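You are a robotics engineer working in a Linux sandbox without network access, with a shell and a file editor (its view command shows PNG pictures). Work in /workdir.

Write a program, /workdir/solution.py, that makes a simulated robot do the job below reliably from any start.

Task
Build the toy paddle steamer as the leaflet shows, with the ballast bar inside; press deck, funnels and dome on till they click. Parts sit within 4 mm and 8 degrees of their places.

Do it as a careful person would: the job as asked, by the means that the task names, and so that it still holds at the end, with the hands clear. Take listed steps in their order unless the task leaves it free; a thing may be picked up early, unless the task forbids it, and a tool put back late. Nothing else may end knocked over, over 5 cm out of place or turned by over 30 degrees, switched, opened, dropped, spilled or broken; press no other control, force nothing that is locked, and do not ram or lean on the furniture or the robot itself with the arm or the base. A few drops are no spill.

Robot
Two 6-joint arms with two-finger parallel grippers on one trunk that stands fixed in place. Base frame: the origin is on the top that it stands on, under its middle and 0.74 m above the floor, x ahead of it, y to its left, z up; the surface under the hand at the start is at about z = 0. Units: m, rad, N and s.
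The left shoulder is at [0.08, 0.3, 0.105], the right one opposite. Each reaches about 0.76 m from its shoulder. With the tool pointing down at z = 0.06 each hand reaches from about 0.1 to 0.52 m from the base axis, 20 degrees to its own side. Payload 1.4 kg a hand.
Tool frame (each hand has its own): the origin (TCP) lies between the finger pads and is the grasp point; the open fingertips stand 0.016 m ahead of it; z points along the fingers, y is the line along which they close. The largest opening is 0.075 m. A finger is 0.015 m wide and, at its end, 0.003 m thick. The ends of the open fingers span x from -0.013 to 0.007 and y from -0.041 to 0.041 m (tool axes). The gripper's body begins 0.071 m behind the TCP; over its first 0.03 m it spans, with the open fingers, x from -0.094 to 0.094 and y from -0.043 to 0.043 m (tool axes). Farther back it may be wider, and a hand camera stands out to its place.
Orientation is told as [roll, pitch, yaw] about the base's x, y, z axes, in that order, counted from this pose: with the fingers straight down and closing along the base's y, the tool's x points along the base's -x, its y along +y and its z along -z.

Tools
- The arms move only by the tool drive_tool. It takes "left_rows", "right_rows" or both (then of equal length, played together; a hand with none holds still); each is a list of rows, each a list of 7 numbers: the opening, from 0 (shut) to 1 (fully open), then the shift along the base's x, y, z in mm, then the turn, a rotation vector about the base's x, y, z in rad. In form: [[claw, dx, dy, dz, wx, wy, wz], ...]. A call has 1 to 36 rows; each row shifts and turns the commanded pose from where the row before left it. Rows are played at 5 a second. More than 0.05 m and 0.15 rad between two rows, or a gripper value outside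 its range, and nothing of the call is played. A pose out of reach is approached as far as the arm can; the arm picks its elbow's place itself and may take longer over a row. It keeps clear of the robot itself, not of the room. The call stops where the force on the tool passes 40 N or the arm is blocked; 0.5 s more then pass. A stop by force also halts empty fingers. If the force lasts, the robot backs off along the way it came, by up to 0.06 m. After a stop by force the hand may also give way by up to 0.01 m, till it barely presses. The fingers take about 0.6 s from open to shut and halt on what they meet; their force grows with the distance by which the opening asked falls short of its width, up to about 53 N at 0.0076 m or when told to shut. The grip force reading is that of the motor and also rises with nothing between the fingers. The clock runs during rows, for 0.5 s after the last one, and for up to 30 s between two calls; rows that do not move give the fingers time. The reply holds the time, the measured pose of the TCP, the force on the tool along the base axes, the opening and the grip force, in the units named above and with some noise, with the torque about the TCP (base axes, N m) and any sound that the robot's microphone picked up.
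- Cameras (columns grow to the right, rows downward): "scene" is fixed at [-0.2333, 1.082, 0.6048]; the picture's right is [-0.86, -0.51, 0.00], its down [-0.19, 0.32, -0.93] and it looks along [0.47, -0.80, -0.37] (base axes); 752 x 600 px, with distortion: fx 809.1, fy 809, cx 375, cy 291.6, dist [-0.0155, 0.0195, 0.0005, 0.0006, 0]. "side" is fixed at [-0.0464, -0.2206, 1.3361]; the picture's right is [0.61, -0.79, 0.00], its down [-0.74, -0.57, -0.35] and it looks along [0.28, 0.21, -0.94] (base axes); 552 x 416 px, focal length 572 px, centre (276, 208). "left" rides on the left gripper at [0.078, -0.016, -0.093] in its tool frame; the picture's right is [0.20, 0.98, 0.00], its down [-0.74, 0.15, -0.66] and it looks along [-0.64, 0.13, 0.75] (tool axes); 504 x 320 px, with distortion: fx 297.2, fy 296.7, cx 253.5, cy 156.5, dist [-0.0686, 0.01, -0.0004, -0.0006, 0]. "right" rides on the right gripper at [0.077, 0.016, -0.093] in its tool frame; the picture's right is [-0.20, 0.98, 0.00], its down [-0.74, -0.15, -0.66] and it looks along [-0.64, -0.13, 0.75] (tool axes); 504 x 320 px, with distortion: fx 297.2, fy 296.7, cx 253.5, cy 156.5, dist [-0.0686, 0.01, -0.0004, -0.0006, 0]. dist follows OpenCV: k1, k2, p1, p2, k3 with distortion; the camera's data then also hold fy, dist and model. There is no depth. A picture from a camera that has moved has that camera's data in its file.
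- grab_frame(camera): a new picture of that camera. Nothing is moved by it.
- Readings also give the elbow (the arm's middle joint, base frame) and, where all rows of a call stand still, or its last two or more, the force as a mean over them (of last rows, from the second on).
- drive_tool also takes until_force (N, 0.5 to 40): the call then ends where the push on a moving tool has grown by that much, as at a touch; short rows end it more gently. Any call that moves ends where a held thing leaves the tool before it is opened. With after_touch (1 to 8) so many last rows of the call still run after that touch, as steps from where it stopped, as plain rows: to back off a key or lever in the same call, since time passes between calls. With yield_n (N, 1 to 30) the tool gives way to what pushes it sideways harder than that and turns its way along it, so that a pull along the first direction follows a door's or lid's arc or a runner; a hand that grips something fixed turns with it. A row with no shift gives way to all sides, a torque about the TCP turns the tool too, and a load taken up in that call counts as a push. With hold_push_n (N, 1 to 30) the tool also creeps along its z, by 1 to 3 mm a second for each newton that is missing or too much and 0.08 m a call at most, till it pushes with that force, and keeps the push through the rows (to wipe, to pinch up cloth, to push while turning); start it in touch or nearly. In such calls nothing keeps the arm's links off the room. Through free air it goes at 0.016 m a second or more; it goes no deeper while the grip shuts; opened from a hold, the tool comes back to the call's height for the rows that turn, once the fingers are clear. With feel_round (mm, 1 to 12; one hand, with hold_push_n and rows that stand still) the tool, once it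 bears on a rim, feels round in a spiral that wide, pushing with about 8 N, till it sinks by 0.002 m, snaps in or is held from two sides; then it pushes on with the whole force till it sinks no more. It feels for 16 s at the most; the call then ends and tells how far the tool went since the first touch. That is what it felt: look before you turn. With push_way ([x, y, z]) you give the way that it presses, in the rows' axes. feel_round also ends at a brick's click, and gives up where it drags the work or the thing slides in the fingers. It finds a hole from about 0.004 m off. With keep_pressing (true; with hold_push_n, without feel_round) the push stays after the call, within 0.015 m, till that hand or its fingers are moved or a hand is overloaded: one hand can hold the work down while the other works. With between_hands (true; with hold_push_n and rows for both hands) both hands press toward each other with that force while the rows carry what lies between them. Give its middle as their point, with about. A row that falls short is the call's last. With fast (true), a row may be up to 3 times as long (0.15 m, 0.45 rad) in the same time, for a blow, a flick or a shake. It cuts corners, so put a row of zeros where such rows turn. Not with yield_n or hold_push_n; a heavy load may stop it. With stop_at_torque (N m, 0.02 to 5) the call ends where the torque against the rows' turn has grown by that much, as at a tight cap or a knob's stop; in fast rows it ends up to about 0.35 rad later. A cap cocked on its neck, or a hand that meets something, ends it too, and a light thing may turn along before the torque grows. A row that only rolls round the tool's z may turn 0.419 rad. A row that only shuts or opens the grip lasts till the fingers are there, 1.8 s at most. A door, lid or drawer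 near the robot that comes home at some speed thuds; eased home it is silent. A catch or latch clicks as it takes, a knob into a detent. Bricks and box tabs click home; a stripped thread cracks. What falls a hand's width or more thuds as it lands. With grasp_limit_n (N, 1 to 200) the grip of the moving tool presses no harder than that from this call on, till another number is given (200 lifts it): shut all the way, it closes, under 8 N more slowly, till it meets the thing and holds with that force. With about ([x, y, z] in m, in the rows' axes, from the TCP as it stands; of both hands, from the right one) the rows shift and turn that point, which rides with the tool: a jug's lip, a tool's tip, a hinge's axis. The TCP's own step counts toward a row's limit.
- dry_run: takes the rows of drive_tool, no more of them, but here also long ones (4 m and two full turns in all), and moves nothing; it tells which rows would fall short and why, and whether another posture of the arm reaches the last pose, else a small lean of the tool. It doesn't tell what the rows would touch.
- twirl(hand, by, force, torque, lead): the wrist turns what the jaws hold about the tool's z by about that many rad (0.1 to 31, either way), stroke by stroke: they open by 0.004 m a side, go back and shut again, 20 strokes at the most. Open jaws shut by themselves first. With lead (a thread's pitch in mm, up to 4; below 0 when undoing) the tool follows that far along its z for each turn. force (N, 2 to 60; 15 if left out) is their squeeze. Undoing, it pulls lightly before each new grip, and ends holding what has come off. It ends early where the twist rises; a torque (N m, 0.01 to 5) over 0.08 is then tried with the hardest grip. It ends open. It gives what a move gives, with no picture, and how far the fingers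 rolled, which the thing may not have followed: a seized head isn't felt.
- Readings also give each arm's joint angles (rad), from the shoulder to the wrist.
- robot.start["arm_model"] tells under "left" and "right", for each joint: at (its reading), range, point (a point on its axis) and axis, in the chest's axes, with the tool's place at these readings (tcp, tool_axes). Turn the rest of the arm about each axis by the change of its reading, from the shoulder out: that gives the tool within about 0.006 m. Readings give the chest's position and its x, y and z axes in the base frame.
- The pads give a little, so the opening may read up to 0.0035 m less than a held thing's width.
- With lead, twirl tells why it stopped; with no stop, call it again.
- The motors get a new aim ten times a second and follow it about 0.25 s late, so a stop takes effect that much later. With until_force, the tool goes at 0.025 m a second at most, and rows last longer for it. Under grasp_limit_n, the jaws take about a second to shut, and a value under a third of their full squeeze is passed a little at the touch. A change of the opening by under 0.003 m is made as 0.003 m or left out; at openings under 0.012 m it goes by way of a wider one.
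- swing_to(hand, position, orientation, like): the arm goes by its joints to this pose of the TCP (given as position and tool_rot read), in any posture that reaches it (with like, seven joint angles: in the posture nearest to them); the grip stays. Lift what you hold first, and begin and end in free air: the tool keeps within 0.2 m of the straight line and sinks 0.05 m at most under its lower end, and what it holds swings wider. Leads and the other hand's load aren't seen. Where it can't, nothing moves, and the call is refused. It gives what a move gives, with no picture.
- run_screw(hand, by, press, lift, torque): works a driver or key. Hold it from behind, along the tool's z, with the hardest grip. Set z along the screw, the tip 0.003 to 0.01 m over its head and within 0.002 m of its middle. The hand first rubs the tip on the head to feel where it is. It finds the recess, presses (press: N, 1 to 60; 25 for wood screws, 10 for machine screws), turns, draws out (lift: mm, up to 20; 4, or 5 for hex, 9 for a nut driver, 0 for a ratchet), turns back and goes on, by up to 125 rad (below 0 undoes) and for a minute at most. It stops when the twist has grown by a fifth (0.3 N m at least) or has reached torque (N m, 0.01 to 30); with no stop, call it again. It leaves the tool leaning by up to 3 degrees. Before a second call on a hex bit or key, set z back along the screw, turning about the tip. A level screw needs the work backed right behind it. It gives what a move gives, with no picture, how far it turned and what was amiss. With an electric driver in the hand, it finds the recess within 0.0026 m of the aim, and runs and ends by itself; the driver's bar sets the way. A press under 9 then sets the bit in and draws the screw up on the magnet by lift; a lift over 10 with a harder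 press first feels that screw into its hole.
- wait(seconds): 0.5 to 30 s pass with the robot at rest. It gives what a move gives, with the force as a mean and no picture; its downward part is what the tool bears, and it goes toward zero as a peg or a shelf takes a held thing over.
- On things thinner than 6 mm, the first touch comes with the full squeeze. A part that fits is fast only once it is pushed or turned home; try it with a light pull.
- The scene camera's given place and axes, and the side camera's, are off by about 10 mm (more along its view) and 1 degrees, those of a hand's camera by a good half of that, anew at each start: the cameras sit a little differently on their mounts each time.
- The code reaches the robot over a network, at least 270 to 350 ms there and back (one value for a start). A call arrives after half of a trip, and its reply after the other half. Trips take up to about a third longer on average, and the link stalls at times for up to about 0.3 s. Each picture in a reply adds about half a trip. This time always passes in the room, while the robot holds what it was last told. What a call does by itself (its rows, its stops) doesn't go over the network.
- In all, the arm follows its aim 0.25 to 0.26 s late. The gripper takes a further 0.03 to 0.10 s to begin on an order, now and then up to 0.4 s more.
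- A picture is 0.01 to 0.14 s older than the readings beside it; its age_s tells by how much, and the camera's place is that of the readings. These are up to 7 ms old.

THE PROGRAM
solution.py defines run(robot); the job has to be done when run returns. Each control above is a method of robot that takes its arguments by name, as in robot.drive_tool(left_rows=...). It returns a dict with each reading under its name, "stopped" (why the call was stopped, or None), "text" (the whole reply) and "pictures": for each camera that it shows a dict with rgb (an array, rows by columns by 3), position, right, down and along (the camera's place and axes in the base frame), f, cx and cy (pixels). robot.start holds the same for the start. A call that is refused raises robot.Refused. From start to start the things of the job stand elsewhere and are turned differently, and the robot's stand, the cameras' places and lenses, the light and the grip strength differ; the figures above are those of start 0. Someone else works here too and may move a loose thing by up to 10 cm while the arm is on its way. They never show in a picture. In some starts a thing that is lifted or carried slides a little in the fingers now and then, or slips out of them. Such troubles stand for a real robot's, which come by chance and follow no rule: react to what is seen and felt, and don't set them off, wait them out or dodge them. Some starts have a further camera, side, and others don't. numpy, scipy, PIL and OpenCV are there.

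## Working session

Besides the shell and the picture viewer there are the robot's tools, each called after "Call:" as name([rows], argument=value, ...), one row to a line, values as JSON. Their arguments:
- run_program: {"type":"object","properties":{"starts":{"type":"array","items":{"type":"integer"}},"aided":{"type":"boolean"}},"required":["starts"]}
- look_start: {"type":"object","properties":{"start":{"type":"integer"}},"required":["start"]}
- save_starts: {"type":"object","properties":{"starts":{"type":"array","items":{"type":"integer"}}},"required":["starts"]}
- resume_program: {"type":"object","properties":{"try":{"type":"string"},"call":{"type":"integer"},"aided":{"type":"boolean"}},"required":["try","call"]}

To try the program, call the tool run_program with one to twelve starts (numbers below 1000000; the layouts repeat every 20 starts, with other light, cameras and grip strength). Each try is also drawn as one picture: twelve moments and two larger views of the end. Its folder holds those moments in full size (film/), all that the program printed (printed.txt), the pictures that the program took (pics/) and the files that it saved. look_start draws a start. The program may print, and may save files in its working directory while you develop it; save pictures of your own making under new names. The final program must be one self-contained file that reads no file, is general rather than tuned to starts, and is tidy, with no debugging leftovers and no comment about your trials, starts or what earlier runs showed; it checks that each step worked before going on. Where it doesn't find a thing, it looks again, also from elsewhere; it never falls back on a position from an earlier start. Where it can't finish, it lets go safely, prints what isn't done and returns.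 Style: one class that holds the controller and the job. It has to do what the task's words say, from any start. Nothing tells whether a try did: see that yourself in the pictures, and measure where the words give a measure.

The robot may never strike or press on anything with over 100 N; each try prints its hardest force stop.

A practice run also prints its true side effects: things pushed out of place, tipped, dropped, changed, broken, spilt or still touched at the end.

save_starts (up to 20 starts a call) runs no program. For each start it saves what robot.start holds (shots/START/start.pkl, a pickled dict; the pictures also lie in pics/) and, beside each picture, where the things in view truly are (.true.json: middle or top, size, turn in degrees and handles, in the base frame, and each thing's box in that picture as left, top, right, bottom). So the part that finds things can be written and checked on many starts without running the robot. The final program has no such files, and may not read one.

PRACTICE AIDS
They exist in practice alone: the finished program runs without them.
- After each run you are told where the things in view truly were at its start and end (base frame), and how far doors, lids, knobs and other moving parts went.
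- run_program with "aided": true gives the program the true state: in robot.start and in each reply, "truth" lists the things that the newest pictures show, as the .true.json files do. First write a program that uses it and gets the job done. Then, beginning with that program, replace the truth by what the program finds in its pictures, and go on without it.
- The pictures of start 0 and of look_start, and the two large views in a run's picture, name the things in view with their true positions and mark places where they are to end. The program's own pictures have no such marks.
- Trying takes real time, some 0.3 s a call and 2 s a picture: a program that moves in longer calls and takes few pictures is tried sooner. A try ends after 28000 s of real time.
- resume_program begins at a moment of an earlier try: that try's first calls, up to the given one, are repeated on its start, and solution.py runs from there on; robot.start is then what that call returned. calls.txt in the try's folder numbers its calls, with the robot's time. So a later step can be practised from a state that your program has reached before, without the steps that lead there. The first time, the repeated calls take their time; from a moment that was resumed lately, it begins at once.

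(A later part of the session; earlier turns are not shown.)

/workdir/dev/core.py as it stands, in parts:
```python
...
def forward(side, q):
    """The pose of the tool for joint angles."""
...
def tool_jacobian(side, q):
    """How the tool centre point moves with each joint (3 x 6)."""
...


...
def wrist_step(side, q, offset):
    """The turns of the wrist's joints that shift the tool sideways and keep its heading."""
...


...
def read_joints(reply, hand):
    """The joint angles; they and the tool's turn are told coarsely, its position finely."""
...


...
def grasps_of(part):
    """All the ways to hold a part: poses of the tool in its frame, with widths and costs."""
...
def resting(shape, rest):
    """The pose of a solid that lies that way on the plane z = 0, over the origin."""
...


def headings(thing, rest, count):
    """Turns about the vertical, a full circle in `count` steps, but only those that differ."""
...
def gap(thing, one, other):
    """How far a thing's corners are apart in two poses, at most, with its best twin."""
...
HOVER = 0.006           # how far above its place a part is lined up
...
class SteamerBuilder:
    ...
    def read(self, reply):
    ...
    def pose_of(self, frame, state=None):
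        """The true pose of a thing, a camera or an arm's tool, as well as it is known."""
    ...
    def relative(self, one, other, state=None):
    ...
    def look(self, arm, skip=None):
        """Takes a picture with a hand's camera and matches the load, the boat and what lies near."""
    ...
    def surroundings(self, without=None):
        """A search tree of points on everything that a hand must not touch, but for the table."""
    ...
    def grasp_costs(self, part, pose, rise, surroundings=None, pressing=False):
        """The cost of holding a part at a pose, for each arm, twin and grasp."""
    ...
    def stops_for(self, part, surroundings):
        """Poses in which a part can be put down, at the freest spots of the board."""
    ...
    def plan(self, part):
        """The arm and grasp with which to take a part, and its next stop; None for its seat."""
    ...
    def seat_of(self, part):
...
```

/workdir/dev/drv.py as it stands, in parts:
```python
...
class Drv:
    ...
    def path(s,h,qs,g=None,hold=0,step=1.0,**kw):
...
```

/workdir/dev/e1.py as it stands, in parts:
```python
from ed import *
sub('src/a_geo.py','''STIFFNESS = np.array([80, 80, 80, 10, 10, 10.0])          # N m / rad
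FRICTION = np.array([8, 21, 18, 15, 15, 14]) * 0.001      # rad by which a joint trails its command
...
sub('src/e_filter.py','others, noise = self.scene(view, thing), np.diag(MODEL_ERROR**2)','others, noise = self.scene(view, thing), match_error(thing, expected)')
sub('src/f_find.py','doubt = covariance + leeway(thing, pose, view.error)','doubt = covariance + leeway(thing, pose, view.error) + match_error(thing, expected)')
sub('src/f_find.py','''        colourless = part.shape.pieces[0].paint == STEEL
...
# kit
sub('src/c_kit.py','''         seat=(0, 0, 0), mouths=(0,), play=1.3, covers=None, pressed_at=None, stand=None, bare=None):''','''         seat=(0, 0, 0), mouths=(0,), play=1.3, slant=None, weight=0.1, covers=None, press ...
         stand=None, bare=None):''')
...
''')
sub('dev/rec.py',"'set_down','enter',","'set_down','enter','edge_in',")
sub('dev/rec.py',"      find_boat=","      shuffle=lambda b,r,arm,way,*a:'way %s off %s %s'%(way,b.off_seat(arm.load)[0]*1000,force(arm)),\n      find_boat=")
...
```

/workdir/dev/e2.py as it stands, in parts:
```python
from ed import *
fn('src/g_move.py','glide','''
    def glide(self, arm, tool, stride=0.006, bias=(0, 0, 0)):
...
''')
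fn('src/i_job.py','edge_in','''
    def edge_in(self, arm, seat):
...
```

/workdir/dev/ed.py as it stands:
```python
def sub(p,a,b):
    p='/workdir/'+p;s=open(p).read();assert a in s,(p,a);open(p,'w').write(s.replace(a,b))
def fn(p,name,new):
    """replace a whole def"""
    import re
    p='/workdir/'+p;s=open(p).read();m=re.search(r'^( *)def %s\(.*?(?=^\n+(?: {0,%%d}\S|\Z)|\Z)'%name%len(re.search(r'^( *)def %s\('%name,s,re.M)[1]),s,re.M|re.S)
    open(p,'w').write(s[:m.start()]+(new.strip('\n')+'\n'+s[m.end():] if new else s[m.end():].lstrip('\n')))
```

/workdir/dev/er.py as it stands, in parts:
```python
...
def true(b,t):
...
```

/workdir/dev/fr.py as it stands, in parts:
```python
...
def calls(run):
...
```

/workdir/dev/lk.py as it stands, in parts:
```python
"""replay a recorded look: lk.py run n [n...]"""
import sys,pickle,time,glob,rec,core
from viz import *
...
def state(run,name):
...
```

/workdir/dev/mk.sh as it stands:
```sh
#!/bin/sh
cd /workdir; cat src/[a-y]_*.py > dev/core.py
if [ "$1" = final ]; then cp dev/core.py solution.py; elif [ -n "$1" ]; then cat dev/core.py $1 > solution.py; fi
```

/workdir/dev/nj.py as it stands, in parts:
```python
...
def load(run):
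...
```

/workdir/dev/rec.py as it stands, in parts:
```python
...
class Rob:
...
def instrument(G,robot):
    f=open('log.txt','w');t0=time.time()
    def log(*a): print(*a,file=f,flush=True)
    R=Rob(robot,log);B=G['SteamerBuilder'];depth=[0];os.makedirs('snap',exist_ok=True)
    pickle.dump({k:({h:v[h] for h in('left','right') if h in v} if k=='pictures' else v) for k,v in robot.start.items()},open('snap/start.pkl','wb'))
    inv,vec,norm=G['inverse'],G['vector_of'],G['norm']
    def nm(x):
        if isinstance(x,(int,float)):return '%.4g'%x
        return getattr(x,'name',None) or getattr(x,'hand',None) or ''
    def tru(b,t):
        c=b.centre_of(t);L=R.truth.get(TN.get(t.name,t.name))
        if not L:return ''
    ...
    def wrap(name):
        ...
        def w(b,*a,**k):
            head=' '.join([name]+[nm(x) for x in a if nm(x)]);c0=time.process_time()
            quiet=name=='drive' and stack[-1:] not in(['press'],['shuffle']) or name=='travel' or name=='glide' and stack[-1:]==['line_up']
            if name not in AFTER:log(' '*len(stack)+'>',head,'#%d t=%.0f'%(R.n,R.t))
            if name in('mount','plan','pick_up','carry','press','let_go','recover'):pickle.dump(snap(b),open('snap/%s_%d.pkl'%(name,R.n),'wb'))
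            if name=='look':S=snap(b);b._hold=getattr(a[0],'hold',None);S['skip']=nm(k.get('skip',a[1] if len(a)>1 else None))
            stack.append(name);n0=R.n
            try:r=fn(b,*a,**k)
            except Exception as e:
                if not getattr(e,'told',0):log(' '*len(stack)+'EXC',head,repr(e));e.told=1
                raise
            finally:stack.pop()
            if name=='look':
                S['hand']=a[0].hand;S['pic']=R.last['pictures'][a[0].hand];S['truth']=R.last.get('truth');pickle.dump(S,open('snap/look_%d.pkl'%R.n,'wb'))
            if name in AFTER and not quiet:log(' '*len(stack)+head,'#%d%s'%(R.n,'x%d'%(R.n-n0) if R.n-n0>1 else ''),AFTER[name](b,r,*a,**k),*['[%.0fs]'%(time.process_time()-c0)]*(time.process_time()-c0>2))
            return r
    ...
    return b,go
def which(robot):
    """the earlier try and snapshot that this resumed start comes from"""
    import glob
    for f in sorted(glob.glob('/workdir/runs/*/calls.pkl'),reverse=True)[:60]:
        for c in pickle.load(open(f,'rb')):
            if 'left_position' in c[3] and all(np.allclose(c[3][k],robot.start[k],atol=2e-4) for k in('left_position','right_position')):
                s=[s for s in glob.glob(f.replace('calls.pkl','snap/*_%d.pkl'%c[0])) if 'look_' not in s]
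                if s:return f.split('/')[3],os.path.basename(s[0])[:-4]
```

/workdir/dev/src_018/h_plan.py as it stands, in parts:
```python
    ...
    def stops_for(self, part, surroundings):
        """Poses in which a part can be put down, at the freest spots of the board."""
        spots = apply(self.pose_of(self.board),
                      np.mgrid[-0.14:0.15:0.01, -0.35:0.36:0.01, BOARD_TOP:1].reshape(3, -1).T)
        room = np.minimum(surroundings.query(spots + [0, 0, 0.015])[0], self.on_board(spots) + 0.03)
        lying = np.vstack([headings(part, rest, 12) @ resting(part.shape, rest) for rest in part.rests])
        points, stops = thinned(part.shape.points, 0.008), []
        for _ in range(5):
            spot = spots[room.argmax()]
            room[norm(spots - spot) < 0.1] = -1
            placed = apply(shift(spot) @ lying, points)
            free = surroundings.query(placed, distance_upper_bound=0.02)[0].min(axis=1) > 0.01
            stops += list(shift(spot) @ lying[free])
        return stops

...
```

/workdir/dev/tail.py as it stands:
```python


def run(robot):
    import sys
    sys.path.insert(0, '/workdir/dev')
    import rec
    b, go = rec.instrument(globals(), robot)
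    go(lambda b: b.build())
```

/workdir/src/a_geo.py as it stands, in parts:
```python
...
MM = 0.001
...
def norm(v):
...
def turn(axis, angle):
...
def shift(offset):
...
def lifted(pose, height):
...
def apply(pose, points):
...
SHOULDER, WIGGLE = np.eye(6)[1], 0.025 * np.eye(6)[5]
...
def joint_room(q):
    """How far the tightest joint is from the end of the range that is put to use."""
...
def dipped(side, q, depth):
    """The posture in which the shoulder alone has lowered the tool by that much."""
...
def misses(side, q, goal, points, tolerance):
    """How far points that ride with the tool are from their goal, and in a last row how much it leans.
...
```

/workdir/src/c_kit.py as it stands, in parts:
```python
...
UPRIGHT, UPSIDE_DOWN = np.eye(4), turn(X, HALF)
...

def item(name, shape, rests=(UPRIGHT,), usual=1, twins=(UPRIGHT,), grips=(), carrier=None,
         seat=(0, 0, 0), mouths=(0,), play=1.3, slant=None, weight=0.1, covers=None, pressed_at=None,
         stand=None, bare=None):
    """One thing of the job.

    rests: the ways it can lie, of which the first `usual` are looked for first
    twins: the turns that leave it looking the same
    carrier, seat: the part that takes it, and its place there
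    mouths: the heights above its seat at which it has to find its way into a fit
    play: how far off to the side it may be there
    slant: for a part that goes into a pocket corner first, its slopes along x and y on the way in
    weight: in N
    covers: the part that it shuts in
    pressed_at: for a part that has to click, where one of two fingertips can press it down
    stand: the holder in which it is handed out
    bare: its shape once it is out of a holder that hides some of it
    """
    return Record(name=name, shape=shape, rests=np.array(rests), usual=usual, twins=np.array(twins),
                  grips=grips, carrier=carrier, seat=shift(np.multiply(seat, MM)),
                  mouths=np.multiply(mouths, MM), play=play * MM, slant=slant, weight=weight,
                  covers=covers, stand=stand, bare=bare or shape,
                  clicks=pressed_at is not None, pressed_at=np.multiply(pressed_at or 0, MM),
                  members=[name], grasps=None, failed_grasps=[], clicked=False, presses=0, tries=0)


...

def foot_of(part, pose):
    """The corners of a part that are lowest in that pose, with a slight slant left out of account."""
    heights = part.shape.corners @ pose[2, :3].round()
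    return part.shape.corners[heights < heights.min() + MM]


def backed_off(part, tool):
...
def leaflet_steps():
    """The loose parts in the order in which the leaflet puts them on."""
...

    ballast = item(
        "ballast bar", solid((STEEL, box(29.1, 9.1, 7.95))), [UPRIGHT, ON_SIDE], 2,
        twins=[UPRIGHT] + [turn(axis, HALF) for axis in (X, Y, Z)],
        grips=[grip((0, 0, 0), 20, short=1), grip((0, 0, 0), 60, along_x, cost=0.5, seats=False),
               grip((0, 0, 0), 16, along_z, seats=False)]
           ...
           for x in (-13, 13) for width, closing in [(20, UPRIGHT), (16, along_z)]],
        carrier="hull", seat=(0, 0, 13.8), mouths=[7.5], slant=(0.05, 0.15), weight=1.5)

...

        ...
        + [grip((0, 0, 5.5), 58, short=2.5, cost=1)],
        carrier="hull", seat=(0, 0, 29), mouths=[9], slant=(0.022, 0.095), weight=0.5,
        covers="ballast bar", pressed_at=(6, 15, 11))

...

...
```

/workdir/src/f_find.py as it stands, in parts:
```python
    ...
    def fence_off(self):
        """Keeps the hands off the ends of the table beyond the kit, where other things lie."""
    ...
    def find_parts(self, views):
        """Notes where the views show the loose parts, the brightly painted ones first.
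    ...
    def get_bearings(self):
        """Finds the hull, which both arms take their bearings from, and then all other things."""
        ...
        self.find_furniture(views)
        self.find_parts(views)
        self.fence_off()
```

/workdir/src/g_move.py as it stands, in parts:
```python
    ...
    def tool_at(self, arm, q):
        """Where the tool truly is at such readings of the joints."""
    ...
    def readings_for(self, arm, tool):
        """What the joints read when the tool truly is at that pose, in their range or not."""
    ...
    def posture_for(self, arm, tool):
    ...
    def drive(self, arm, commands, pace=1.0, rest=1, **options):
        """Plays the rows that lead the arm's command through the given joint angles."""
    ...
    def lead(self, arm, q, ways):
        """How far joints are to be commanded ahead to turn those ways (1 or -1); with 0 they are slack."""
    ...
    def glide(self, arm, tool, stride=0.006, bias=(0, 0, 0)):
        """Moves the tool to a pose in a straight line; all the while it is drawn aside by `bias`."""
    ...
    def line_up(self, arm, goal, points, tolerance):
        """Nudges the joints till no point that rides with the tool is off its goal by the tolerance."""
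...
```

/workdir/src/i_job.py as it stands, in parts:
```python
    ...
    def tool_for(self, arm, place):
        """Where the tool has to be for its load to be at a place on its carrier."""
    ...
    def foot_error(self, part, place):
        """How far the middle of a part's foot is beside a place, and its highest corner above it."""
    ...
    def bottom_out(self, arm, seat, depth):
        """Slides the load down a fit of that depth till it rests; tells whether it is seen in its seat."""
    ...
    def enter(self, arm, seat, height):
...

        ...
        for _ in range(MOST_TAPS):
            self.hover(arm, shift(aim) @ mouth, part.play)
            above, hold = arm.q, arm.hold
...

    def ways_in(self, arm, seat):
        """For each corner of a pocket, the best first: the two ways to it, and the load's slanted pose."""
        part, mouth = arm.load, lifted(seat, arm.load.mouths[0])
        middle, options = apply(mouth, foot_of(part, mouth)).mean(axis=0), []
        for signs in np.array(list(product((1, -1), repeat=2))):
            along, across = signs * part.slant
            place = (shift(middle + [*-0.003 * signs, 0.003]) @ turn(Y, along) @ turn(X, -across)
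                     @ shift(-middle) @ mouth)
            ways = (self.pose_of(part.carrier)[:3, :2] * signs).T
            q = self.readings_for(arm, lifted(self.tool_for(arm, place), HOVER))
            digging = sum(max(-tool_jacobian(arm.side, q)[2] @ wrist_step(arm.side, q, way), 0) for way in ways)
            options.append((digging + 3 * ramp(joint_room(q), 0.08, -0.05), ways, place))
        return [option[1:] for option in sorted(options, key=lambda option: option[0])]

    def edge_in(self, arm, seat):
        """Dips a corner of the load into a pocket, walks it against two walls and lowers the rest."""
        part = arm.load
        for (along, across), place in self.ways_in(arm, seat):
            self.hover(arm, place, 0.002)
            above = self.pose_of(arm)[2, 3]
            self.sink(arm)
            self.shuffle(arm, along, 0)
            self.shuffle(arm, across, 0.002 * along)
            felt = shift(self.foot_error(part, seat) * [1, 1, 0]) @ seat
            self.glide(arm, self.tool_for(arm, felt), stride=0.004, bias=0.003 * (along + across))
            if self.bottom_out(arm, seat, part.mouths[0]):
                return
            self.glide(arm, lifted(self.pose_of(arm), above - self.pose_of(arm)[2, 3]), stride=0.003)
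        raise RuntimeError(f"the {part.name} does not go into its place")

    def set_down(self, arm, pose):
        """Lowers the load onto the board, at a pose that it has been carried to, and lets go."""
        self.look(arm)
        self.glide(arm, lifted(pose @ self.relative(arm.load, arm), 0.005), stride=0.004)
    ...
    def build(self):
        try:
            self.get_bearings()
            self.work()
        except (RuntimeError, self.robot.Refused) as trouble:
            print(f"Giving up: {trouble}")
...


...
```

```bash
cd /workdir; cut -c1-200 runs/020_start1/log.txt | sed 's/ w7.[0-9]//' | head -120
```

```text
> carry left hull #225 t=0
> edge_in left #227 t=510
 look left #228 hull:0.92/2/166 deck:0.70/3/256 | inhand [ 0.4  0.2 -0.7] [-4.8  6.1 -1.1] off [-1.6 -1.6 24.7] 16
 line_up left #230x2 miss [ -1.3   0.2  -0.4  -0.7 -19.   -0. ]
 look left #231 hull:0.95/2/200 deck:0.77/2/298 | inhand [ 0.4  0.2 -0.6] [-4.1  4.6  0.6] off [ 4.1 -1.3 17.5] 69
 line_up left #233x2 miss [ -1.5  -0.7  -0.    4.4 -27.5  -2.3]
 look left #234 hull:0.95/5/202 deck:0.78/2/255 | inhand [ 0.4  0.2 -0.7] [-4.3  5.4  0.9] off [ 3.2 -0.5 17.6] 62
 sink left #238x4 False left 90.8 F[-4.6  3.6  3.6] w6.9
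  drive left #239 [297.7 128.   91.3] F[-3.7  2.2  2.2] w6.9
  drive left #240 [297.  127.2  91.5] F[-4.9  3.1  2.1] w6.9
  drive left #241 [297.6 128.1  91.6] F[-4.3  4.   1.9] w6.9
  drive left #242 [298.5 129.9  89.5] F[-3.6  4.1  0.2] w6.9
  drive left #243 [298.7 129.6  89. ] F[-3.7  2.9  1.8] w6.9
 shuffle left 0 #243x5 way [ 0.  1. -0.] off [-0.7  0.5  5.4] F[-3.7  2.9  1.8] w6.9
  drive left #244 [300.8 129.6  85.2] F[-1.9  1.6  1.5] w6.9
  drive left #245 [301.3 129.9  84.7] F[-3.9  2.8  1.5] w6.9
  drive left #246 [303.9 128.9  85.1] F[-4.1  2.7  2.4] w6.9
  drive left #247 [303.3 128.7  84.9] F[-4.1  2.4  3.7] w6.9
  drive left #248 [304.4 128.8  85.2] F[-5.2  2.7  2.6] w6.9
 shuffle left #248x5 way [ 1. -0.  0.] off [-0.3  6.5  1.8] F[-5.2  2.7  2.6] w6.9
 foot_error deck #248 [-1.9  4.8  8.1] turn [-58.6  51.9  -5.5] truth [303. 139.  72.] y-90 t5 est-true [ 0.6 -3.6 -1.5]
 glide left #249 miss [-0.   1.1  1.4 -6.   7.1 -4. ] F[ 2.7 -3.6  2.8] w6.9
 sink left 0.08373 #251x2 True left -1.4 F[-4.7  3.3  4.4] w6.9
 look left #252 hull:0.85/1/301 deck:0.83/2/258 funnel:0.68/2/76 | inhand [-0.1  0.1 -0.4] [ -2.9 -32.5   3.7] off [ 0.9  0.7 -1.1] 40
 foot_error deck #252 [ 1.3 -0.4  1.1] turn [-37.9 -13.1   1.8] truth [301. 141.  69.] y-91 t2 est-true [ 1.  -4.6 -1.4]
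glide left #253 miss [-0.5 -0.6 -0.6 -2.7  3.3  0.2] F[-0.3 -0.5 -4.3] w6.9
> carry left hull #253 t=557
> edge_in left #254 t=559
 look left #255 hull:0.96/1/172 deck:0.71/3/252 | inhand [-0.   0.2 -0.7] [ -6.4 -28.4   4.4] off [-1.1  0.2 25.8] 32
 line_up left #257x2 miss [ -1.   -0.    1.5  -1.3 -30.9   5. ]
 look left #258 hull:0.95/1/201 deck:0.83/3/297 | inhand [-0.   0.2 -0.6] [ -6.2 -29.9   5.6] off [ 4.5 -1.1 19. ] 60
 line_up left #259 miss [ -1.1  -0.2   1.1   0.6 -29.6   1.8]
 look left #260 hull:0.94/2/177 deck:0.82/3/297 | inhand [-0.   0.2 -0.6] [ -6.8 -29.8   4.8] off [ 4.5 -1.  18.9] 61
 sink left #264x4 False left 91.7 F[-5.3  3.4  5.8] w6.9
  drive left #265 [302.3 128.9  91.7] F[-3.8  3.   2.8] w6.9
  drive left #266 [302.6 129.   91.7] F[-5.   3.4  3.5] w6.9
  drive left #267 [302.5 129.3  91.8] F[-4.1  2.9  3.4] w6.9
  drive left #268 [302.5 129.6  92.3] F[-4.6  3.5  3.7] w6.9
  drive left #269 [303.3 131.3  92.6] F[-3.8  3.   3.3] w6.9
 shuffle left 0 #269x5 way [ 0.  1. -0.] off [-0.3  1.1  9. ] F[-3.8  3.   3.3] w6.9
  drive left #270 [304.  130.8  92.4] F[-2.4  2.2  3.6] w6.9
  drive left #271 [303.6 130.2  92.5] F[-3.3  3.9  3.7] w6.9
  drive left #272 [308.6 131.2  93.4] F[-3.1  3.3  2.6] w6.9
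  drive left #273 [309.5 131.5  93.4] F[-3.3  4.7  2.7] w6.9
  drive left #274 [313.6 131.2  93.8] F[-2.7  2.6  3.8] w6.9
 shuffle left #274x5 way [ 1. -0. -0.] off [-0.8 12.2 10.2] F[-2.7  2.6  3.8] w6.9
 foot_error deck #274 [-3.7 12.8 14.6] turn [-13.6  45.8  12.1] truth [313. 142.  80.] y-94 t2 est-true [ 0.5 -4.2 -1.1]
 glide left #275 miss [  3.5   1.2   7.5  -2.3 -19.8  -5.2] F[ 2.  -7.   4.6] w6.9
 sink left 0.0838 #277x2 False left 7.4 F[-5.1  3.5  5.8] w6.9
 look left #278 hull:0.85/12/207 wheel:0.70/0/19 deck:0.87/9/354 funnel:0.79/3/103 | inhand [-0.2  0.3 -0.6] [-17.7 -52.7  65. ] off [-4.6 16.4  8.7] 70
 foot_error deck #278 [-6.1 17.4  8.9] turn [ -0.3  -1.2 -70.1] truth [317. 145.  78.] y-95 t0 est-true [ 1.1 -4.  -0.6]
 glide left #279 miss [-0.2  0.8  0.  -4.2  0.8  3.7] F[-1.1  0.8 -5.1] w6.9
 look left #280 hull:0.85/3/194 wheel:0.86/0/20 deck:0.88/0/340 | inhand [ 0.   0.  -0.1] [-0.3  0.8  1. ] off [-5.2 16.2 19.5] 69
 EXC edge_in left RuntimeError('the deck has shifted in the fingers')
glide left #281 miss [-1.1 -0.5 -0.1 -1.7  0.4 -1.6] F[-0.3  0.7 -4.7] w6.9
> carry left hull #281 t=606
> edge_in left #282 t=609
 look left #283 hull:0.94/0/135 deck:0.81/0/235 | inhand [-0.   0.1 -0. ] [-2.3  1.3  0.3] off [-1.9  0.3 24.2] 2
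 line_up left #285x2 miss [ -2.1  -0.2   0.5   0.6 -36.    1. ]
 look left #286 hull:0.94/3/168 deck:0.85/0/269 | inhand [0.1 0.1 0. ] [ 0.4 -3.6  1.5] off [ 2.8 -0.4 17.9] 57
 line_up left #287 miss [ -1.6  -0.4  -0.4  -2.4 -27.9  -1.2]
 look left #288 hull:0.90/1/167 deck:0.83/0/269 | inhand [ 0.1  0.1 -0.1] [-0.6  0.1  1.3] off [ 0.6  0.9 17.4] 60
 line_up left #290x2 miss [ -1.3   0.6  -1.2  -2.7 -19.6  -2. ]
 look left #291 hull:0.95/2/173 deck:0.80/0/268 | inhand [ 0.1  0.1 -0.1] [-0.3 -0.5  1.2] off [ 2.1 -0.1 16.5] 70
 line_up left #294x3 miss [ -1.8  -0.    0.    1.3 -29.4  -1.3]
 look left #295 hull:0.91/2/172 deck:0.84/0/267 | inhand [0.1 0.1 0.1] [-0.  -3.1  0.7] off [ 0.7  0.9 17.8] 61
 sink left #301x6 False left 87.5 F[-3.5  4.2  5.5] w6.9
  drive left #302 [304.3 131.2  87.6] F[-2.6  3.1  3.8] w6.9
  drive left #303 [304.3 131.3  87.6] F[-3.1  3.4  3.7] w6.9
  drive left #304 [305.7 133.   87.3] F[-3.3  3.1  3. ] w6.9
  drive left #305 [305.5 132.1  87.1] F[-2.1  1.7  3.6] w6.9
  drive left #306 [306.8 132.9  86.4] F[-3.7  1.7 -0.9] w6.9
 shuffle left 0 #306x5 way [0. 1. 0.] off [-2.8  4.   3. ] F[-3.7  1.7 -0.9] w6.9
  drive left #307 [307.2 132.3  85.7] F[-4.4  3.   1.4] w6.9
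  drive left #308 [310.6 131.1  86.4] F[-4.4  4.4  4.4] w6.9
  drive left #309 [310.8 132.1  86.8] F[-2.9  1.9  3.2] w6.9
  drive left #310 [311.7 131.5  86.5] F[-4.9  2.5  3.6] w6.9
  drive left #311 [311.8 131.4  86.5] F[-5.1  1.9  3.7] w6.9
 shuffle left #311x5 way [ 1. -0.  0.] off [-1.7  9.4  3.2] F[-5.1  1.9  3.7] w6.9
 foot_error deck #311 [-2.4  6.7 11.2] turn [-55.9  73.7  -7.5] truth [310. 142.  73.] y-91 t7 est-true [ 1.2 -3.6 -1.2]
 glide left #312 miss [ -0.4   0.1   4.6 -12.5   4.1 -11.9] F[ 0.6 -4.8  4.1] w6.9
 sink left 0.08379 #316x4 True left -0.3 F[-4.2  1.6  4.9] w6.9
 look left #317 hull:0.88/5/308 deck:0.84/13/225 funnel:0.69/2/90 | inhand [-0.9 -0.  -0.1] [ 10.8 -67.4 -22.8] off [-1.5  2.   0.4] 61
 foot_error deck #317 [ 0.4 -0.9  3.3] turn [-59.8 -13.1  -3.3] truth [309. 144.  70.] y-91 t3 est-true [ 1.1 -4.4 -1. ]
> press left deck #317 t=666
 drive left #318 [308.2 134.   82. ] F[-1.  -2.5 14.7] w6.9
   !! 319 None ['heard: snap']
 drive left #319 [306.6 133.4  80.8] F[-0.4 -2.3 17.2] w6.9
 drive left #320 [308.1 133.8  82.3] F[-1.1 -0.7  1.3] w6.9
> let_go left #320 t=673
 set_opening left 0.0169 #322 F[ 1.1 -1.2  0.6] w17.2 g0
 glide left #323 miss [ 0.7  0.7  1.5 -3.1 -5.7 -0.7] F[ 1.8  2.2 -2.8] w17.2
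 look left #324 hull:0.91/3/275 deck:0.83/1/173
 look left #326 hull:0.85/3/351 wheel:0.76/0/19 deck:0.67/3/204
inspect deck left #326x3 None off [-0.6  0.3 -0.8] 8 [308.2 139.2  67.9] y-92 t0 truth [307. 144.  68.] y-91 t0 est-true [ 1.2 -4.8 -0.1]
```

```bash
cd /workdir/dev; cat nj.py | head -30; export OMP_NUM_THREADS=1; python -c "
from core import *
import pickle
np.set_printoptions(precision=1,suppress=True,linewidth=160)
C=[c for c in pickle.load(open('../runs/020_start1/calls.pkl','rb')) if c[1]=='drive_tool']
Q=[read_joints(c[3],'left') for c in C]
for i,c in enumerate(C):
  if 235<=c[0]<=251 or 261<=c[0]<=275: print(c[0],(Q[i]-Q[i-1])*1e3)
q=Q[10];print(q.round(2).tolist());print(forward(1,q).round(2).tolist());print(tool_jacobian(1,q)*1e3);print(wrist_step(1,q,[0,.01])*1e3,wrist_step(1,q,[.01,0])*1e3)
"
```

```text
"""nj.py run lo hi : per call joint leads and moves"""
import pickle,sys,numpy as np
from core import *
np.set_printoptions(precision=0,suppress=True,linewidth=220)
def load(run):
    st=pickle.load(open(f'/workdir/runs/{run}/snap/start.pkl','rb'))
    cmd={h:read_tool(st,h) for h in SIDES};q={h:backward(SIDES[h],cmd[h]) for h in SIDES};out=[]
    for n,name,kw,r in pickle.load(open(f'/workdir/runs/{run}/calls.pkl','rb')):
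        if name=='swing_to':
            h=kw['hand'];cmd[h]=read_tool({h+'_position':kw['position'],h+'_tool_rot':kw['orientation']},h);q[h]=backward(SIDES[h],read_tool(r,h))
        if name!='drive_tool':continue
        h='left' if 'left_rows' in kw else 'right';s=SIDES[h];C=[backward(s,cmd[h])]
        for row in kw[h+'_rows']:
            T=cmd[h].copy();T[:3,:3]=Rotation.from_rotvec(row[4:]).as_matrix()@T[:3,:3];T[:3,3]+=np.array(row[1:4])/1000;cmd[h]=T;C.append(backward(s,T))
        q1=backward(s,read_tool(r,h));out.append(dict(n=n,h=h,C=np.array(C),q0=q[h],q1=q1,r=r,kw=kw));q[h]=q1
    return out
if __name__=='__main__':
    f=lambda v:'['+' '.join('%4.0f'%x for x in v*1000)+']'
    for c in load(sys.argv[1]):
        if int(sys.argv[2])<=c['n']<=int(sys.argv[3]):
            L=c['C']-c['q0'];k=np.abs(L[1:]).argmax(axis=0)+1;s=SIDES[c['h']]
            print(c['n'],c['h'][0],'r%d'%(len(L)-1),'lead0',f(L[0]),'max',f(L[k,range(6)]),'moved',f(c['q1']-c['q0']),'end',f(c['C'][-1]-c['q1']),'d',np.round((forward(s,c['q1'])-forward(s,c['q0']))[:3,3]*1e4)/10 if 0 else ' '.join('%.1f'%x for x in (forward(s,c['q1'])-forward(s,c['q0']))[:3,3]*1e3))
235 [-0.  22.   0.1 -0.   0.3  1.5]
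236 [ 2.2 13.1  0.   1.1  1.2 -0.4]
237 [ 0.4  1.9  0.2 -0.3  0.7  0.5]
238 [-0.9  5.7 -1.4  0.7  4.7 -0.5]
239 [-1.5 -1.4  0.1  1.3  4.5 -2.1]
240 [ 2.8 -0.3 -0.   0.4  1.6  3.6]
241 [-1.3  1.6 -1.8  2.5  1.3 -1.1]
242 [-2.2 10.3 -0.7  3.8  7.6 -6.8]
243 [ 0.9  3.9 -1.3  0.4  3.5 -0.1]
244 [ 0.1 17.9 -1.9 -4.   9.5 -4. ]
245 [-0.5  2.8 -0.5 -0.6  2.2 -0.1]
246 [  0.9   1.2  -0.2 -12.4  10.2   3.4]
247 [ 2.3  2.7 -1.6  4.1  1.5  5.4]
248 [ 2.   1.8 -0.9 -4.3  9.   2.8]
249 [ -2.1 -83.3  91.2 -85.4  -2.1   0.4]
250 [ 1.2  4.3 -0.9  0.7  1.8 -0.1]
251 [ 3.4  9.1 -0.5 -0.6  2.6  0.1]
261 [-2.4 18.3 -0.6  0.2 -0.3 -1.2]
262 [-0.1 20.8 -0.6  1.1  1.   0.9]
263 [0.3 2.7 0.1 0.9 2.3 0.5]
264 [-0.2  6.  -2.2 -0.6  5.1 -0.5]
265 [-0.3  0.6 -0.4  1.1  4.2  1.3]
266 [-0.6  0.4 -0.3 -0.4  0.8 -0.4]
267 [-0.1  0.4 -0.6  2.1  1.   0.5]
268 [ 1.4  1.6 -2.4  4.1  5.1  2. ]
269 [-0.6  2.1 -1.2  3.1  8.1  2.1]
270 [ 0.2  2.  -0.9 -3.5  1.4  6.2]
271 [ 2.1  0.1 -0.2  0.1  1.   0.7]
272 [  1.7   6.2  -0.7 -11.6  31.4  -1.8]
273 [ 0.2  1.7 -0.5  1.   4.7 -3.4]
274 [  0.6   5.   -0.2 -15.6  19.7   5.2]
275 [-24.  -57.   71.6 -81.6 -14.3 -39.9]
[0.8, 0.05, 1.92, 1.21, 1.67, -1.81]
[[0.86, 0.51, 0.04, 0.3], [0.5, -0.86, 0.1, 0.14], [0.08, -0.07, -0.99, 0.09], [0.0, 0.0, 0.0, 1.0]]
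[[-162.5   -9.5 -193.1 -164.2  117.1  -22.3]
 [-239.     9.8  198.9  169.1  110.1   37.8]
 [   0.  -263.1 -248.6    0.2   58.2    2.9]]
[ 0.   0.   0.  30.6 43.2  2. ] [  0.    0.    0.  -29.4  44.5   2. ]
```

```bash
cd /workdir/dev; cat > e3.py <<'EOF'
from ed import *
fn('src/a_geo.py','wrist_step','')
fn('src/g_move.py','shuffle','''
    def shuffle(self, arm, tool, way):
        """Walks the load on from a pose of the tool in short hops; at a wall the soft wrist gives way.

        After each hop the load is set down with a wiggle.
        """
        goal = arm.q
        for distance in np.array([0, 2.5, 5, 7.5, 10]) * MM:
            height = self.tool_at(arm, np.r_[arm.q[:3], goal[3:]])[2, 3]
            goal = self.posture_for(arm, lifted(shift(distance * way) @ tool, height - tool[2, 3]))
            ways = np.clip((goal - arm.q) / 0.002 - 0.5 * SHOULDER, -1, 1)
            hop = goal + self.lead(arm, goal, ways)
            down = dipped(arm.side, goal, 0.004) + self.lead(arm, goal, ways * [1, 0, 1, 1, 1, 0] + SHOULDER)
            self.drive(arm, [hop, hop, down - WIGGLE, down - WIGGLE, down + WIGGLE, down + WIGGLE, down], rest=0)
''')
fn('src/i_job.py','hover','''
    def watch(self, arm):
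        """Looks at the load and the boat, and makes sure that neither has moved much."""
        part = arm.load
        self.look(arm)
        if part.seen is False or gap(part, arm.hold, arm.carried_as) > max(0.006, 0.15 * part.shape.radius):
            raise RuntimeError(f"the {part.name} has shifted in the fingers")
        if not (part.carrier.seen or self.hull.seen):
            raise RuntimeError("the boat is not where it was")

    def hover(self, arm, place):
        """Lines the load up by sight just above a place on its carrier.

        Only the shoulder is left to move for the last millimetres, which keeps the aim.
        """
        tolerance = np.array([0.1 * MM + 0.35 * arm.load.play] * 2 + [HOVER / 2])
        for leniency in (1.2, 1.3, 1.5, 1.8, 2.2, np.inf):
            self.watch(arm)
            goal = dipped(arm.side, self.posture_for(arm, self.tool_for(arm, place)), -HOVER)
            points = apply(self.relative(arm, arm.load), foot_of(arm.load, place))
            if norm(misses(arm.side, arm.q, goal, points, tolerance)).max() < leniency:
                return
            self.line_up(arm, goal, points, tolerance)
''')
sub('src/i_job.py','self.hover(arm, shift(aim) @ mouth, part.play)','self.hover(arm, shift(aim) @ mouth)')
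fn('src/i_job.py','ways_in','''
    def ways_in(self, arm, seat):
        """For each corner of a pocket, the handiest first: the two ways to it and the load's slanted pose."""
        part, mouth = arm.load, lifted(seat, arm.load.mouths[0])
        middle, options = apply(mouth, foot_of(part, mouth)).mean(axis=0), []
        for signs in np.array(list(product((1, -1), repeat=2))):
            along, across = signs * part.slant
            place = (shift(middle - [*0.004 * signs, 0]) @ turn(Y, along) @ turn(X, -across)
                     @ shift(-middle) @ mouth)
            room = joint_room(self.readings_for(arm, self.tool_for(arm, place)))
            options.append((room, (self.pose_of(part.carrier)[:3, :2] * signs).T, place))
        return [option[1:] for option in sorted(options, key=lambda option: -option[0])]
''')
fn('src/i_job.py','edge_in','''
    def edge_in(self, arm, seat):
        """Dips a corner of the load into a pocket, walks it against two walls and lowers the rest."""
        part = arm.load
        for (along, across), place in self.ways_in(arm, seat):
            for height in (HOVER, 0):
                self.watch(arm)
                self.glide(arm, self.tool_for(arm, lifted(place, height)), stride=0.003)
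            tool = self.tool_for(arm, place)
            for way in (along, across):
                self.shuffle(arm, tool, way)
                tool[:3, 3] = self.pose_of(arm)[:3, 3] + 0.002 * way
            felt = shift(self.foot_error(part, seat) * [1, 1, 0]) @ seat
            self.glide(arm, self.tool_for(arm, felt), stride=0.004, bias=0.002 * (along + across))
            if self.bottom_out(arm, seat, part.mouths[0]):
                return
            self.glide(arm, lifted(self.pose_of(arm), 2 * HOVER), stride=0.003)
        raise RuntimeError(f"the {part.name} does not go into its place")
''')
sub('src/c_kit.py','slant=(0.05, 0.15)','slant=(0.07, 0.2)')
sub('src/c_kit.py','slant=(0.022, 0.095)','slant=(0.035, 0.13)')
fn('src/c_kit.py','foot_of','''
def foot_of(part, pose):
    """The corners of a part that are lowest in that pose."""
    heights = apply(pose, part.shape.corners)[:, 2]
    return part.shape.corners[heights < heights.min() + MM]
''')
fn('dev/rec.py','which','''
def which(robot):
    import glob
    o=[]
    for f in sorted(glob.glob('/workdir/runs/*/calls.pkl'),reverse=True)[:50]:
        C={c[0]:c[3] for c in pickle.load(open(f,'rb'))}
        for s in glob.glob(f.replace('calls.pkl','snap/*_*.pkl')):
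            n=int(s[:-4].split('_')[-1]);c=C.get(n)
            if 'look_' in s or not c or 't' not in c:continue
            o.append((abs(c['t']-robot.start['t'])+sum(300*np.abs(np.subtract(c[k],robot.start[k])).sum() for k in('left_position','right_position') if k in c and k in robot.start),f.split('/')[3],os.path.basename(s)[:-4]))
    return min(o)[1:]
''')
EOF
python e3.py; sh mk.sh dev/tail_e.py; python -c "import core"; cat ../runs/019_start12/printed.txt | head -3; sed -n 69p ../runs/018_start12/calls.txt; ls ../runs/018_start12/snap | grep -v look | tr '\n' ' ' | cut -c1-300; ls ../runs/018_start12/
```

```text
Traceback (most recent call last):
69 224.3 s drive_tool
carry_1005.pkl carry_101.pkl carry_140.pkl carry_229.pkl carry_314.pkl carry_69.pkl carry_827.pkl carry_844.pkl carry_873.pkl carry_889.pkl carry_906.pkl carry_935.pkl carry_951.pkl carry_968.pkl carry_997.pkl let_go_119.pkl let_go_176.pkl mount_101.pkl mount_126.pkl mount_183.pkl mount_209.pkl moun
calls.pkl
calls.txt
film
film.png
log.txt
pics
printed.txt
snap
solution.py
```

```bash
cd /workdir/dev; cat rb.py | head -40; cat p1.py | head -50; free -m; cat /sys/fs/cgroup/memory.max 2>/dev/null; sort -k3 -n /tmp/mem.log | tail -2
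```

```text
"""rb.py run part: replay the first survey's recognition"""
from lk import *
import re
def survey(run,k=0):
    L=open(f'../runs/{run}/log.txt').read().split('> survey')[k+1].split('\n')[1:]
    ns=[]
    for l in L:
        m=re.match(r' *look \w+ #(\d+)',l)
        if m:ns.append(int(m[1]))
        elif '!!' not in l:break
    V=[look(run,n)[1] for n in ns]
    f=min((f for f in glob.glob(f'../runs/{run}/snap/*_*.pkl') if int(f.split('_')[-1][:-4])>=ns[-1]+1),key=lambda f:int(f.split('_')[-1][:-4]))
    return state(run,f.split('/')[-1][:-4]),V
if __name__=='__main__':
    b,V=survey(sys.argv[1]);t=b.by[sys.argv[2]];at=np.array(eval(sys.argv[3]))/1000;ims=[]
    for v in V:
        G=guesses(v,t,t.rests[:t.usual],free_pixels(v,b.scene(v,t)),b.within_reach);G.sort(key=lambda g:-g[0])
        N=[g for g in G if norm(point_of(g[1],t.shape.centre)[:2]-at)<0.02]
        print(['%.2f@%d,%d'%(s,*p[:2,3]*1000) for s,p in G[:2]],['%.2f@%d,%d'%(s,*p[:2,3]*1000) for s,p in N[:2]])
        for s,p in N[:2]:
            r=b.weigh(t,*b.way_to_lie(t,p,v.camera[:3,3]),[v]+[o for o in V if o is not v]);print('   ',r.share,r.evidence,r.pose[:3,3],tilt(r.pose))
            ims.append(cv2.resize(hits(v,t.shape,inverse(v.camera)@r.pose,b.scene(v,t),6),(400,400)))
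    mont(ims,'../v/a.png',4,1)
from d5 import *
               total        used        free      shared  buff/cache   available
Mem:            3984         372        3305          13         542        3612
Swap:              0           0           0
11:59:48 Mem: 3984 375 3409 13 434 3609 1 0.29 0.08 0.05 2/128 9219
12:00:18 Mem: 3984 368 3296 13 555 3616 1 0.23 0.08 0.05 2/128 9243
```

```bash
cd /workdir/dev; export OMP_NUM_THREADS=1; python - <<'EOF'
from ed import *
sub('src/f_find.py','''        self.find_parts(views)
        self.fence_off()
''','''        self.find_parts(views)
''')
sub('src/i_job.py','''            self.get_bearings()
''','''            self.get_bearings()
            self.fence_off()
''')
s=open('lk.py').read()
s=s.replace("_B={}","_B={}\n_p=core.prepare\ndef _prep(pic,grey):\n    v=_p(pic,grey);K=np.array([[v.focal[0],0,v.middle[0]],[0,v.focal[1],v.middle[1]],[0,0,1]])\n    if not os.environ.get('NORGB'):v.rgb=np.float32(cv2.undistort(np.float32(pic['rgb']/grey),K,np.array(pic.get('dist',[0]*5),float)))\n    return v\ncore.prepare=_prep").replace("import sys,","import os,sys,")
open('lk.py','w').write(s)
EOF
sh mk.sh; cat d5.py | head -40; grep -m3 "examine ballast" ../runs/018_start7/log.txt; grep -m8 -n "look.*bar" ../runs/018_start7/log.txt | cut -c1-100; python lk.py 018_start7 56 58
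```

```text
from d1 import *
def run(s):
    b,view=calibrate(s,V);t0=time.time();views=[]
    for i in(11,10,12,13,9,4,3,5,6,2):
        v=view(i);b.track(v,b.hull);views.append(v);v.error=np.array([4,4,2,8,8,8])*.001
    b.find_furniture(views);TR=truth(s%20)
    tr=lambda n:[x for x in TR if NAMES.get(x['name'],x['name']) in n or n in x['name']]
    off=centre(b,b.hull)-tr('hull')[0]['centre']
    print('  off',off*1000,'board',(centre(b,b.board)-tr('work board')[-1]['centre']-off)[:2]*1000,'leaflet',round(b.leaflet[1,3],3),[round(x['centre'][1]-centre(b,b.board)[1],3).item() for x in tr('leaflet')],round(time.time()-t0,1))
    for t in sorted(b.parts,key=lambda t:t.shape.pieces[0].paint):
        t0=time.time();R=b.recognise(t,views,t.rests[:t.usual],b.within_reach)
        if not R:print('  ',t.name,'NONE');continue
        b.put(t,None,R[0].pose,R[0].deviations);c=centre(b,t)-off
        x=min(tr(t.name) or [dict(centre=[0,0,0],tilt=0,yaw=0)],key=lambda x:norm(c-x['centre']));e=(c-x['centre'])*1000;T=R[0].pose
        bad=norm(e)>9 or abs(tilt(T)-x['tilt'])>10 and t.name!='paddle wheel'
        if bad or R[0].share<.65 or V:print('  ',t.name,'BAD'*int(bad),e.round(),'tilt %.0f/%d yaw %.0f/%d'%(tilt(T),x['tilt'],np.degrees(np.arctan2(T[1,0],T[0,0])),x['yaw']),rs(R),round(time.time()-t0,1))
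    return b,views
V=len(sys.argv)==2
for s in sys.argv[1:]:
    try:b,views=run(int(s))
    except IndexError:print(s,'no hull')
if V:mont([draw(b,v,1) for v in views[:4]+views[5:9]],'../v/a.png',4,1,rot=True)
  examine ballast bar #58x4 True [194.7 388.3  11.7] y100 t90 truth [195. 387.  10.] y99 t90 est-true [-0.3  1.3  1.7]
  examine ballast bar #76x5 True [195.4 388.6  11.1] y100 t91 truth [195. 387.  10.] y99 t90 est-true [0.4 1.6 1.1]
  examine ballast bar #118x4 True [195.4 389.2  10.9] y100 t90 truth [195. 387.  10.] y99 t90 est-true [0.4 2.2 0.9]
40:   look left ballast bar #56 
41:   look left ballast bar #58 
54:   look left ballast bar #74 
55:   look left ballast bar #76 
92:   look left ballast bar #116 
93:   look left ballast bar #118 
106:   look left ballast bar #134 
107:   look left ballast bar #136 
56 
58 
```

View /workdir/v/a.png

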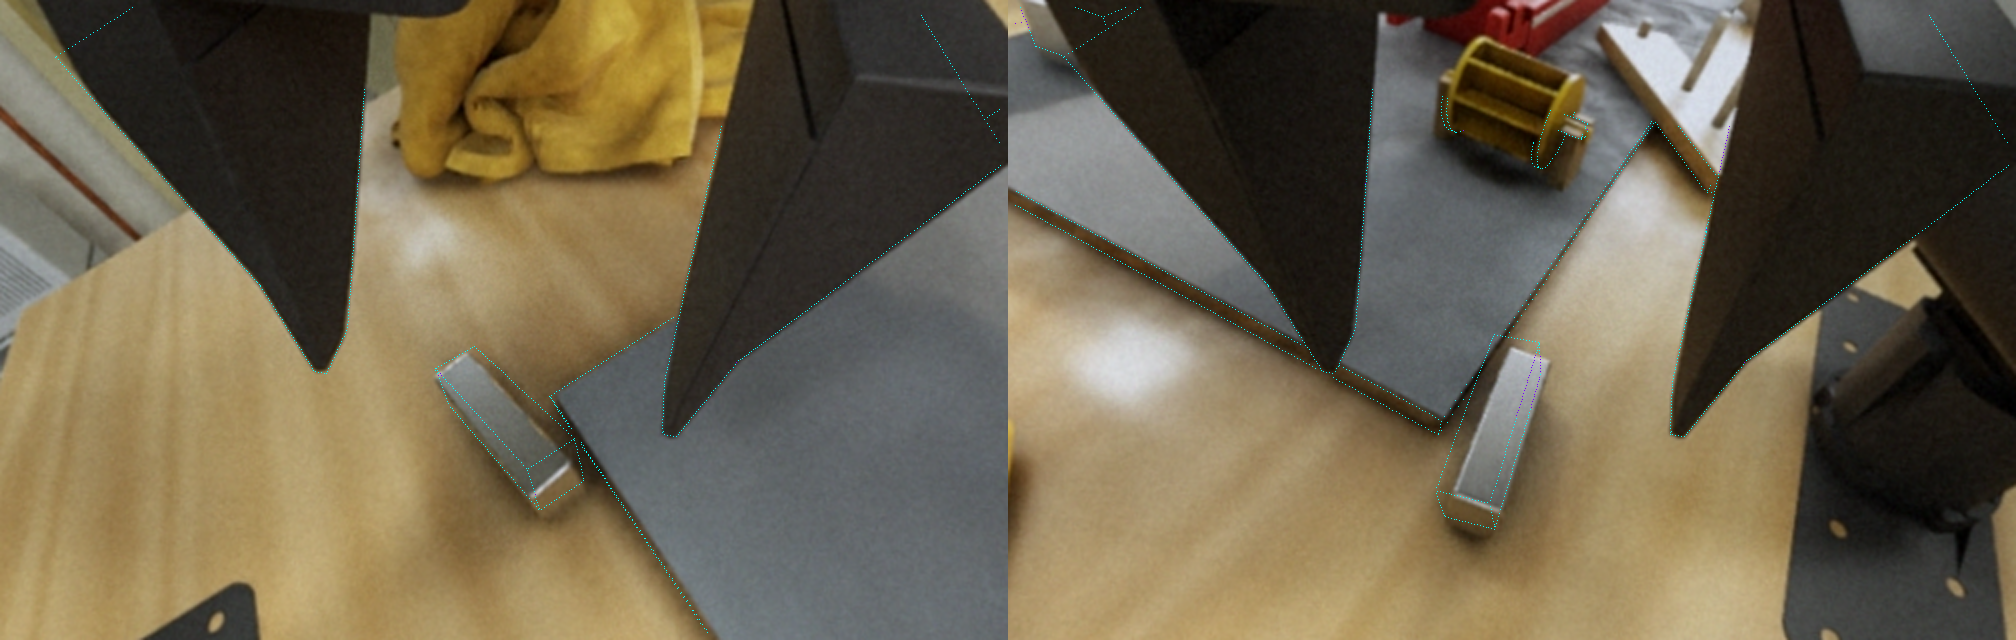

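```bash
cd /workdir/dev; export OMP_NUM_THREADS=1; cat > p2.py <<'EOF'
from lk import *
np.set_printoptions(precision=2,suppress=True,linewidth=170)
b=state(sys.argv[1],sys.argv[2]);part=b.by[sys.argv[3]]
part.grasps=grasps_of(part);S=b.surroundings(part)
tk=b.grasp_costs(part,b.pose_of(part),0.02,S);tk0=b.grasp_costs(part,b.pose_of(part),0.02)
se=b.grasp_costs(part,b.seat_of(part),part.mouths[0]+HOVER,S,part.clicks)
st=b.stops_for(part,S);cs=np.array([b.grasp_costs(part,p,0.02).min(axis=1) for p in st])
for w in np.unique(part.grasps.widths):
    m=part.grasps.widths==w;print(w,m.sum(),'take',tk[...,m].min(axis=(1,2)),tk0[...,m].min(axis=(1,2)),'seat',se[...,m].min(axis=(1,2)))
    up=np.array([abs(p[2,2])>.9 for p in st])
    print('  flip',(cs[up].min(axis=0)+cs[~up].min(axis=0))[:,m].min(axis=1) if (~up).any() else None)
try:r=b.plan(part);print(r.arm.hand,r.cost,r.width,r.stop)
except RuntimeError as e:print(e)
EOF
python p2.py 018_start7 plan_58 ballast; ls ../runs/018_start3/snap | grep plan_ | tr '\n' ' '; python -c "
import json,glob
print(open(glob.glob('/workdir/shots/3/pics/*scene*.true.json')[0]).read()[:500])"
```

```text
0.016 648 take [0.51  inf] [0.51  inf] seat [inf inf]
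  flip [inf inf]
0.02 648 take [inf inf] [inf inf] seat [0.64 0.93]
  flip [inf inf]
0.06 216 take [0.4 inf] [0.33  inf] seat [2.72 2.71]
  flip [inf inf]
no hand can get at the ballast bar
plan_164.pkl plan_218.pkl plan_280.pkl plan_352.pkl plan_369.pkl plan_386.pkl plan_429.pkl plan_58.pkl {"time_s": 0.0, "things": [{"name": "ballast bar", "centre": [0.312, 0.344, 0.016], "size": [0.06, 0.02, 0.016], "yaw": 25.0, "tilt": 23, "foot_top_z": [0.0, 0.032], "box": [320, 284, 335, 292]}, {"name": "paddle wheel", "centre": [0.22, 0.179, 0.036], "size": [0.048, 0.08, 0.048], "yaw": -90.0, "tilt": 11, "foot_top_z": [0.008, 0.064], "box": [302, 292, 335, 314]}, {"name": "toy cabin", "centre": [0.315, 0.25, 0.023], "size": [0.104, 0.046, 0.028], "yaw": -90.0, "tilt": 0, "foot_top_z": [0.009,
```

```bash
cd /workdir/dev; export OMP_NUM_THREADS=1; python - <<'EOF'
from ed import *
sub('src/h_plan.py','''        lying = np.vstack([headings(part, rest, 12) @ resting(part.shape, rest) for rest in part.rests])
''','''        lying = np.vstack([headings(part, rest, 12) @ resting(part.shape, rest)
                           for rest in (*part.rests, *part.tips_from)])
''')
sub('src/c_kit.py','''def item(name, shape, rests=(UPRIGHT,), usual=1, twins=(UPRIGHT,), grips=(), carrier=None,''','''def item(name, shape, rests=(UPRIGHT,), usual=1, twins=(UPRIGHT,), tips_from=(), grips=(), carrier=None,''')
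sub('src/c_kit.py','''    carrier, seat: the part''','''    tips_from: slanted ways to put it down, from which it tips upright by itself
    carrier, seat: the part''')
sub('src/c_kit.py','''                  grips=grips, carrier=carrier,''','''                  tips_from=tips_from, grips=grips, carrier=carrier,''')
sub('src/c_kit.py','''for axis in (X, Y, Z)],
''','''for axis in (X, Y, Z)], tips_from=[turn(X, 0.44)],
''')
EOF
sh mk.sh; python p2.py 018_start7 plan_58 ballast; for n in 58 164 352; do python p2.py 018_start3 plan_$n ballast | tail -4 | tr '\n' ' '; echo; done;  python p2.py 018_start3 plan_58 barrel
```

```text
0.016 648 take [0.51  inf] [0.51  inf] seat [inf inf]
  flip [inf inf]
0.02 648 take [inf inf] [inf inf] seat [0.64 0.93]
  flip [inf inf]
0.06 216 take [0.4 inf] [0.33  inf] seat [2.72 2.71]
  flip [1.71 1.7 ]
left 8.80063270531683 0.06 [[ 0.87 -0.45  0.21  0.24]
 [ 0.5   0.78 -0.37  0.32]
 [ 0.    0.43  0.9   0.02]
 [ 0.    0.    0.    1.  ]]
  flip [inf inf] 0.06 216 take [0.27  inf] [0.27  inf] seat [2.72 2.72]   flip [1.71 1.71] left 0.8430885277625365 0.02 None 
  flip [inf inf] 0.06 216 take [0.27  inf] [0.27  inf] seat [2.72 2.72]   flip [1.71 1.71] left 0.8042821421501448 0.02 None 
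  flip [inf inf] 0.06 216 take [inf inf] [3.39  inf] seat [2.72 2.72]   flip [1.71 1.71] left 3.338367959375354 0.02 None 
0.020399999999999998 432 take [inf  0.] [inf  0.] seat [0.  1.2]
  flip [2.38 2.23]
right 10.646607385809135 0.020399999999999998 [[-1.   -0.    0.    0.21]
 [ 0.   -0.    1.   -0.16]
 [ 0.    1.    0.    0.02]
 [ 0.    0.    0.    1.  ]]
```

```bash
cd /workdir/dev; python - <<'EOF'
from ed import *
sub('dev/rec.py','''    R=Rob(robot,log);B=''','''    import ctypes;libc=ctypes.CDLL('libc.so.6');libc.mallopt(-3,1<<20)
    held=[]
    def gate(take):
        import fcntl,select
        if not take:
            for x in held:x.close()
            held.clear();libc.malloc_trim(0)
        while take and not held:
            for k in range(7):
                x=open('/tmp/gate%d'%k,'a')
                try:fcntl.flock(x,fcntl.LOCK_EX|fcntl.LOCK_NB);held.append(x);break
                except OSError:x.close()
            else:select.select([],[],[],3)
    R=Rob(robot,log);B=''')
sub('dev/rec.py','''            stack.append(name);n0=R.n
''','''            stack.append(name);n0=R.n
            if name in('survey','plan','mount'):gate(name=='survey')
''')
EOF
sh mk.sh dev/tail.py; python -c "import core"; pgrep -af "mem.log" | head -2
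```

```text
(no output)
```

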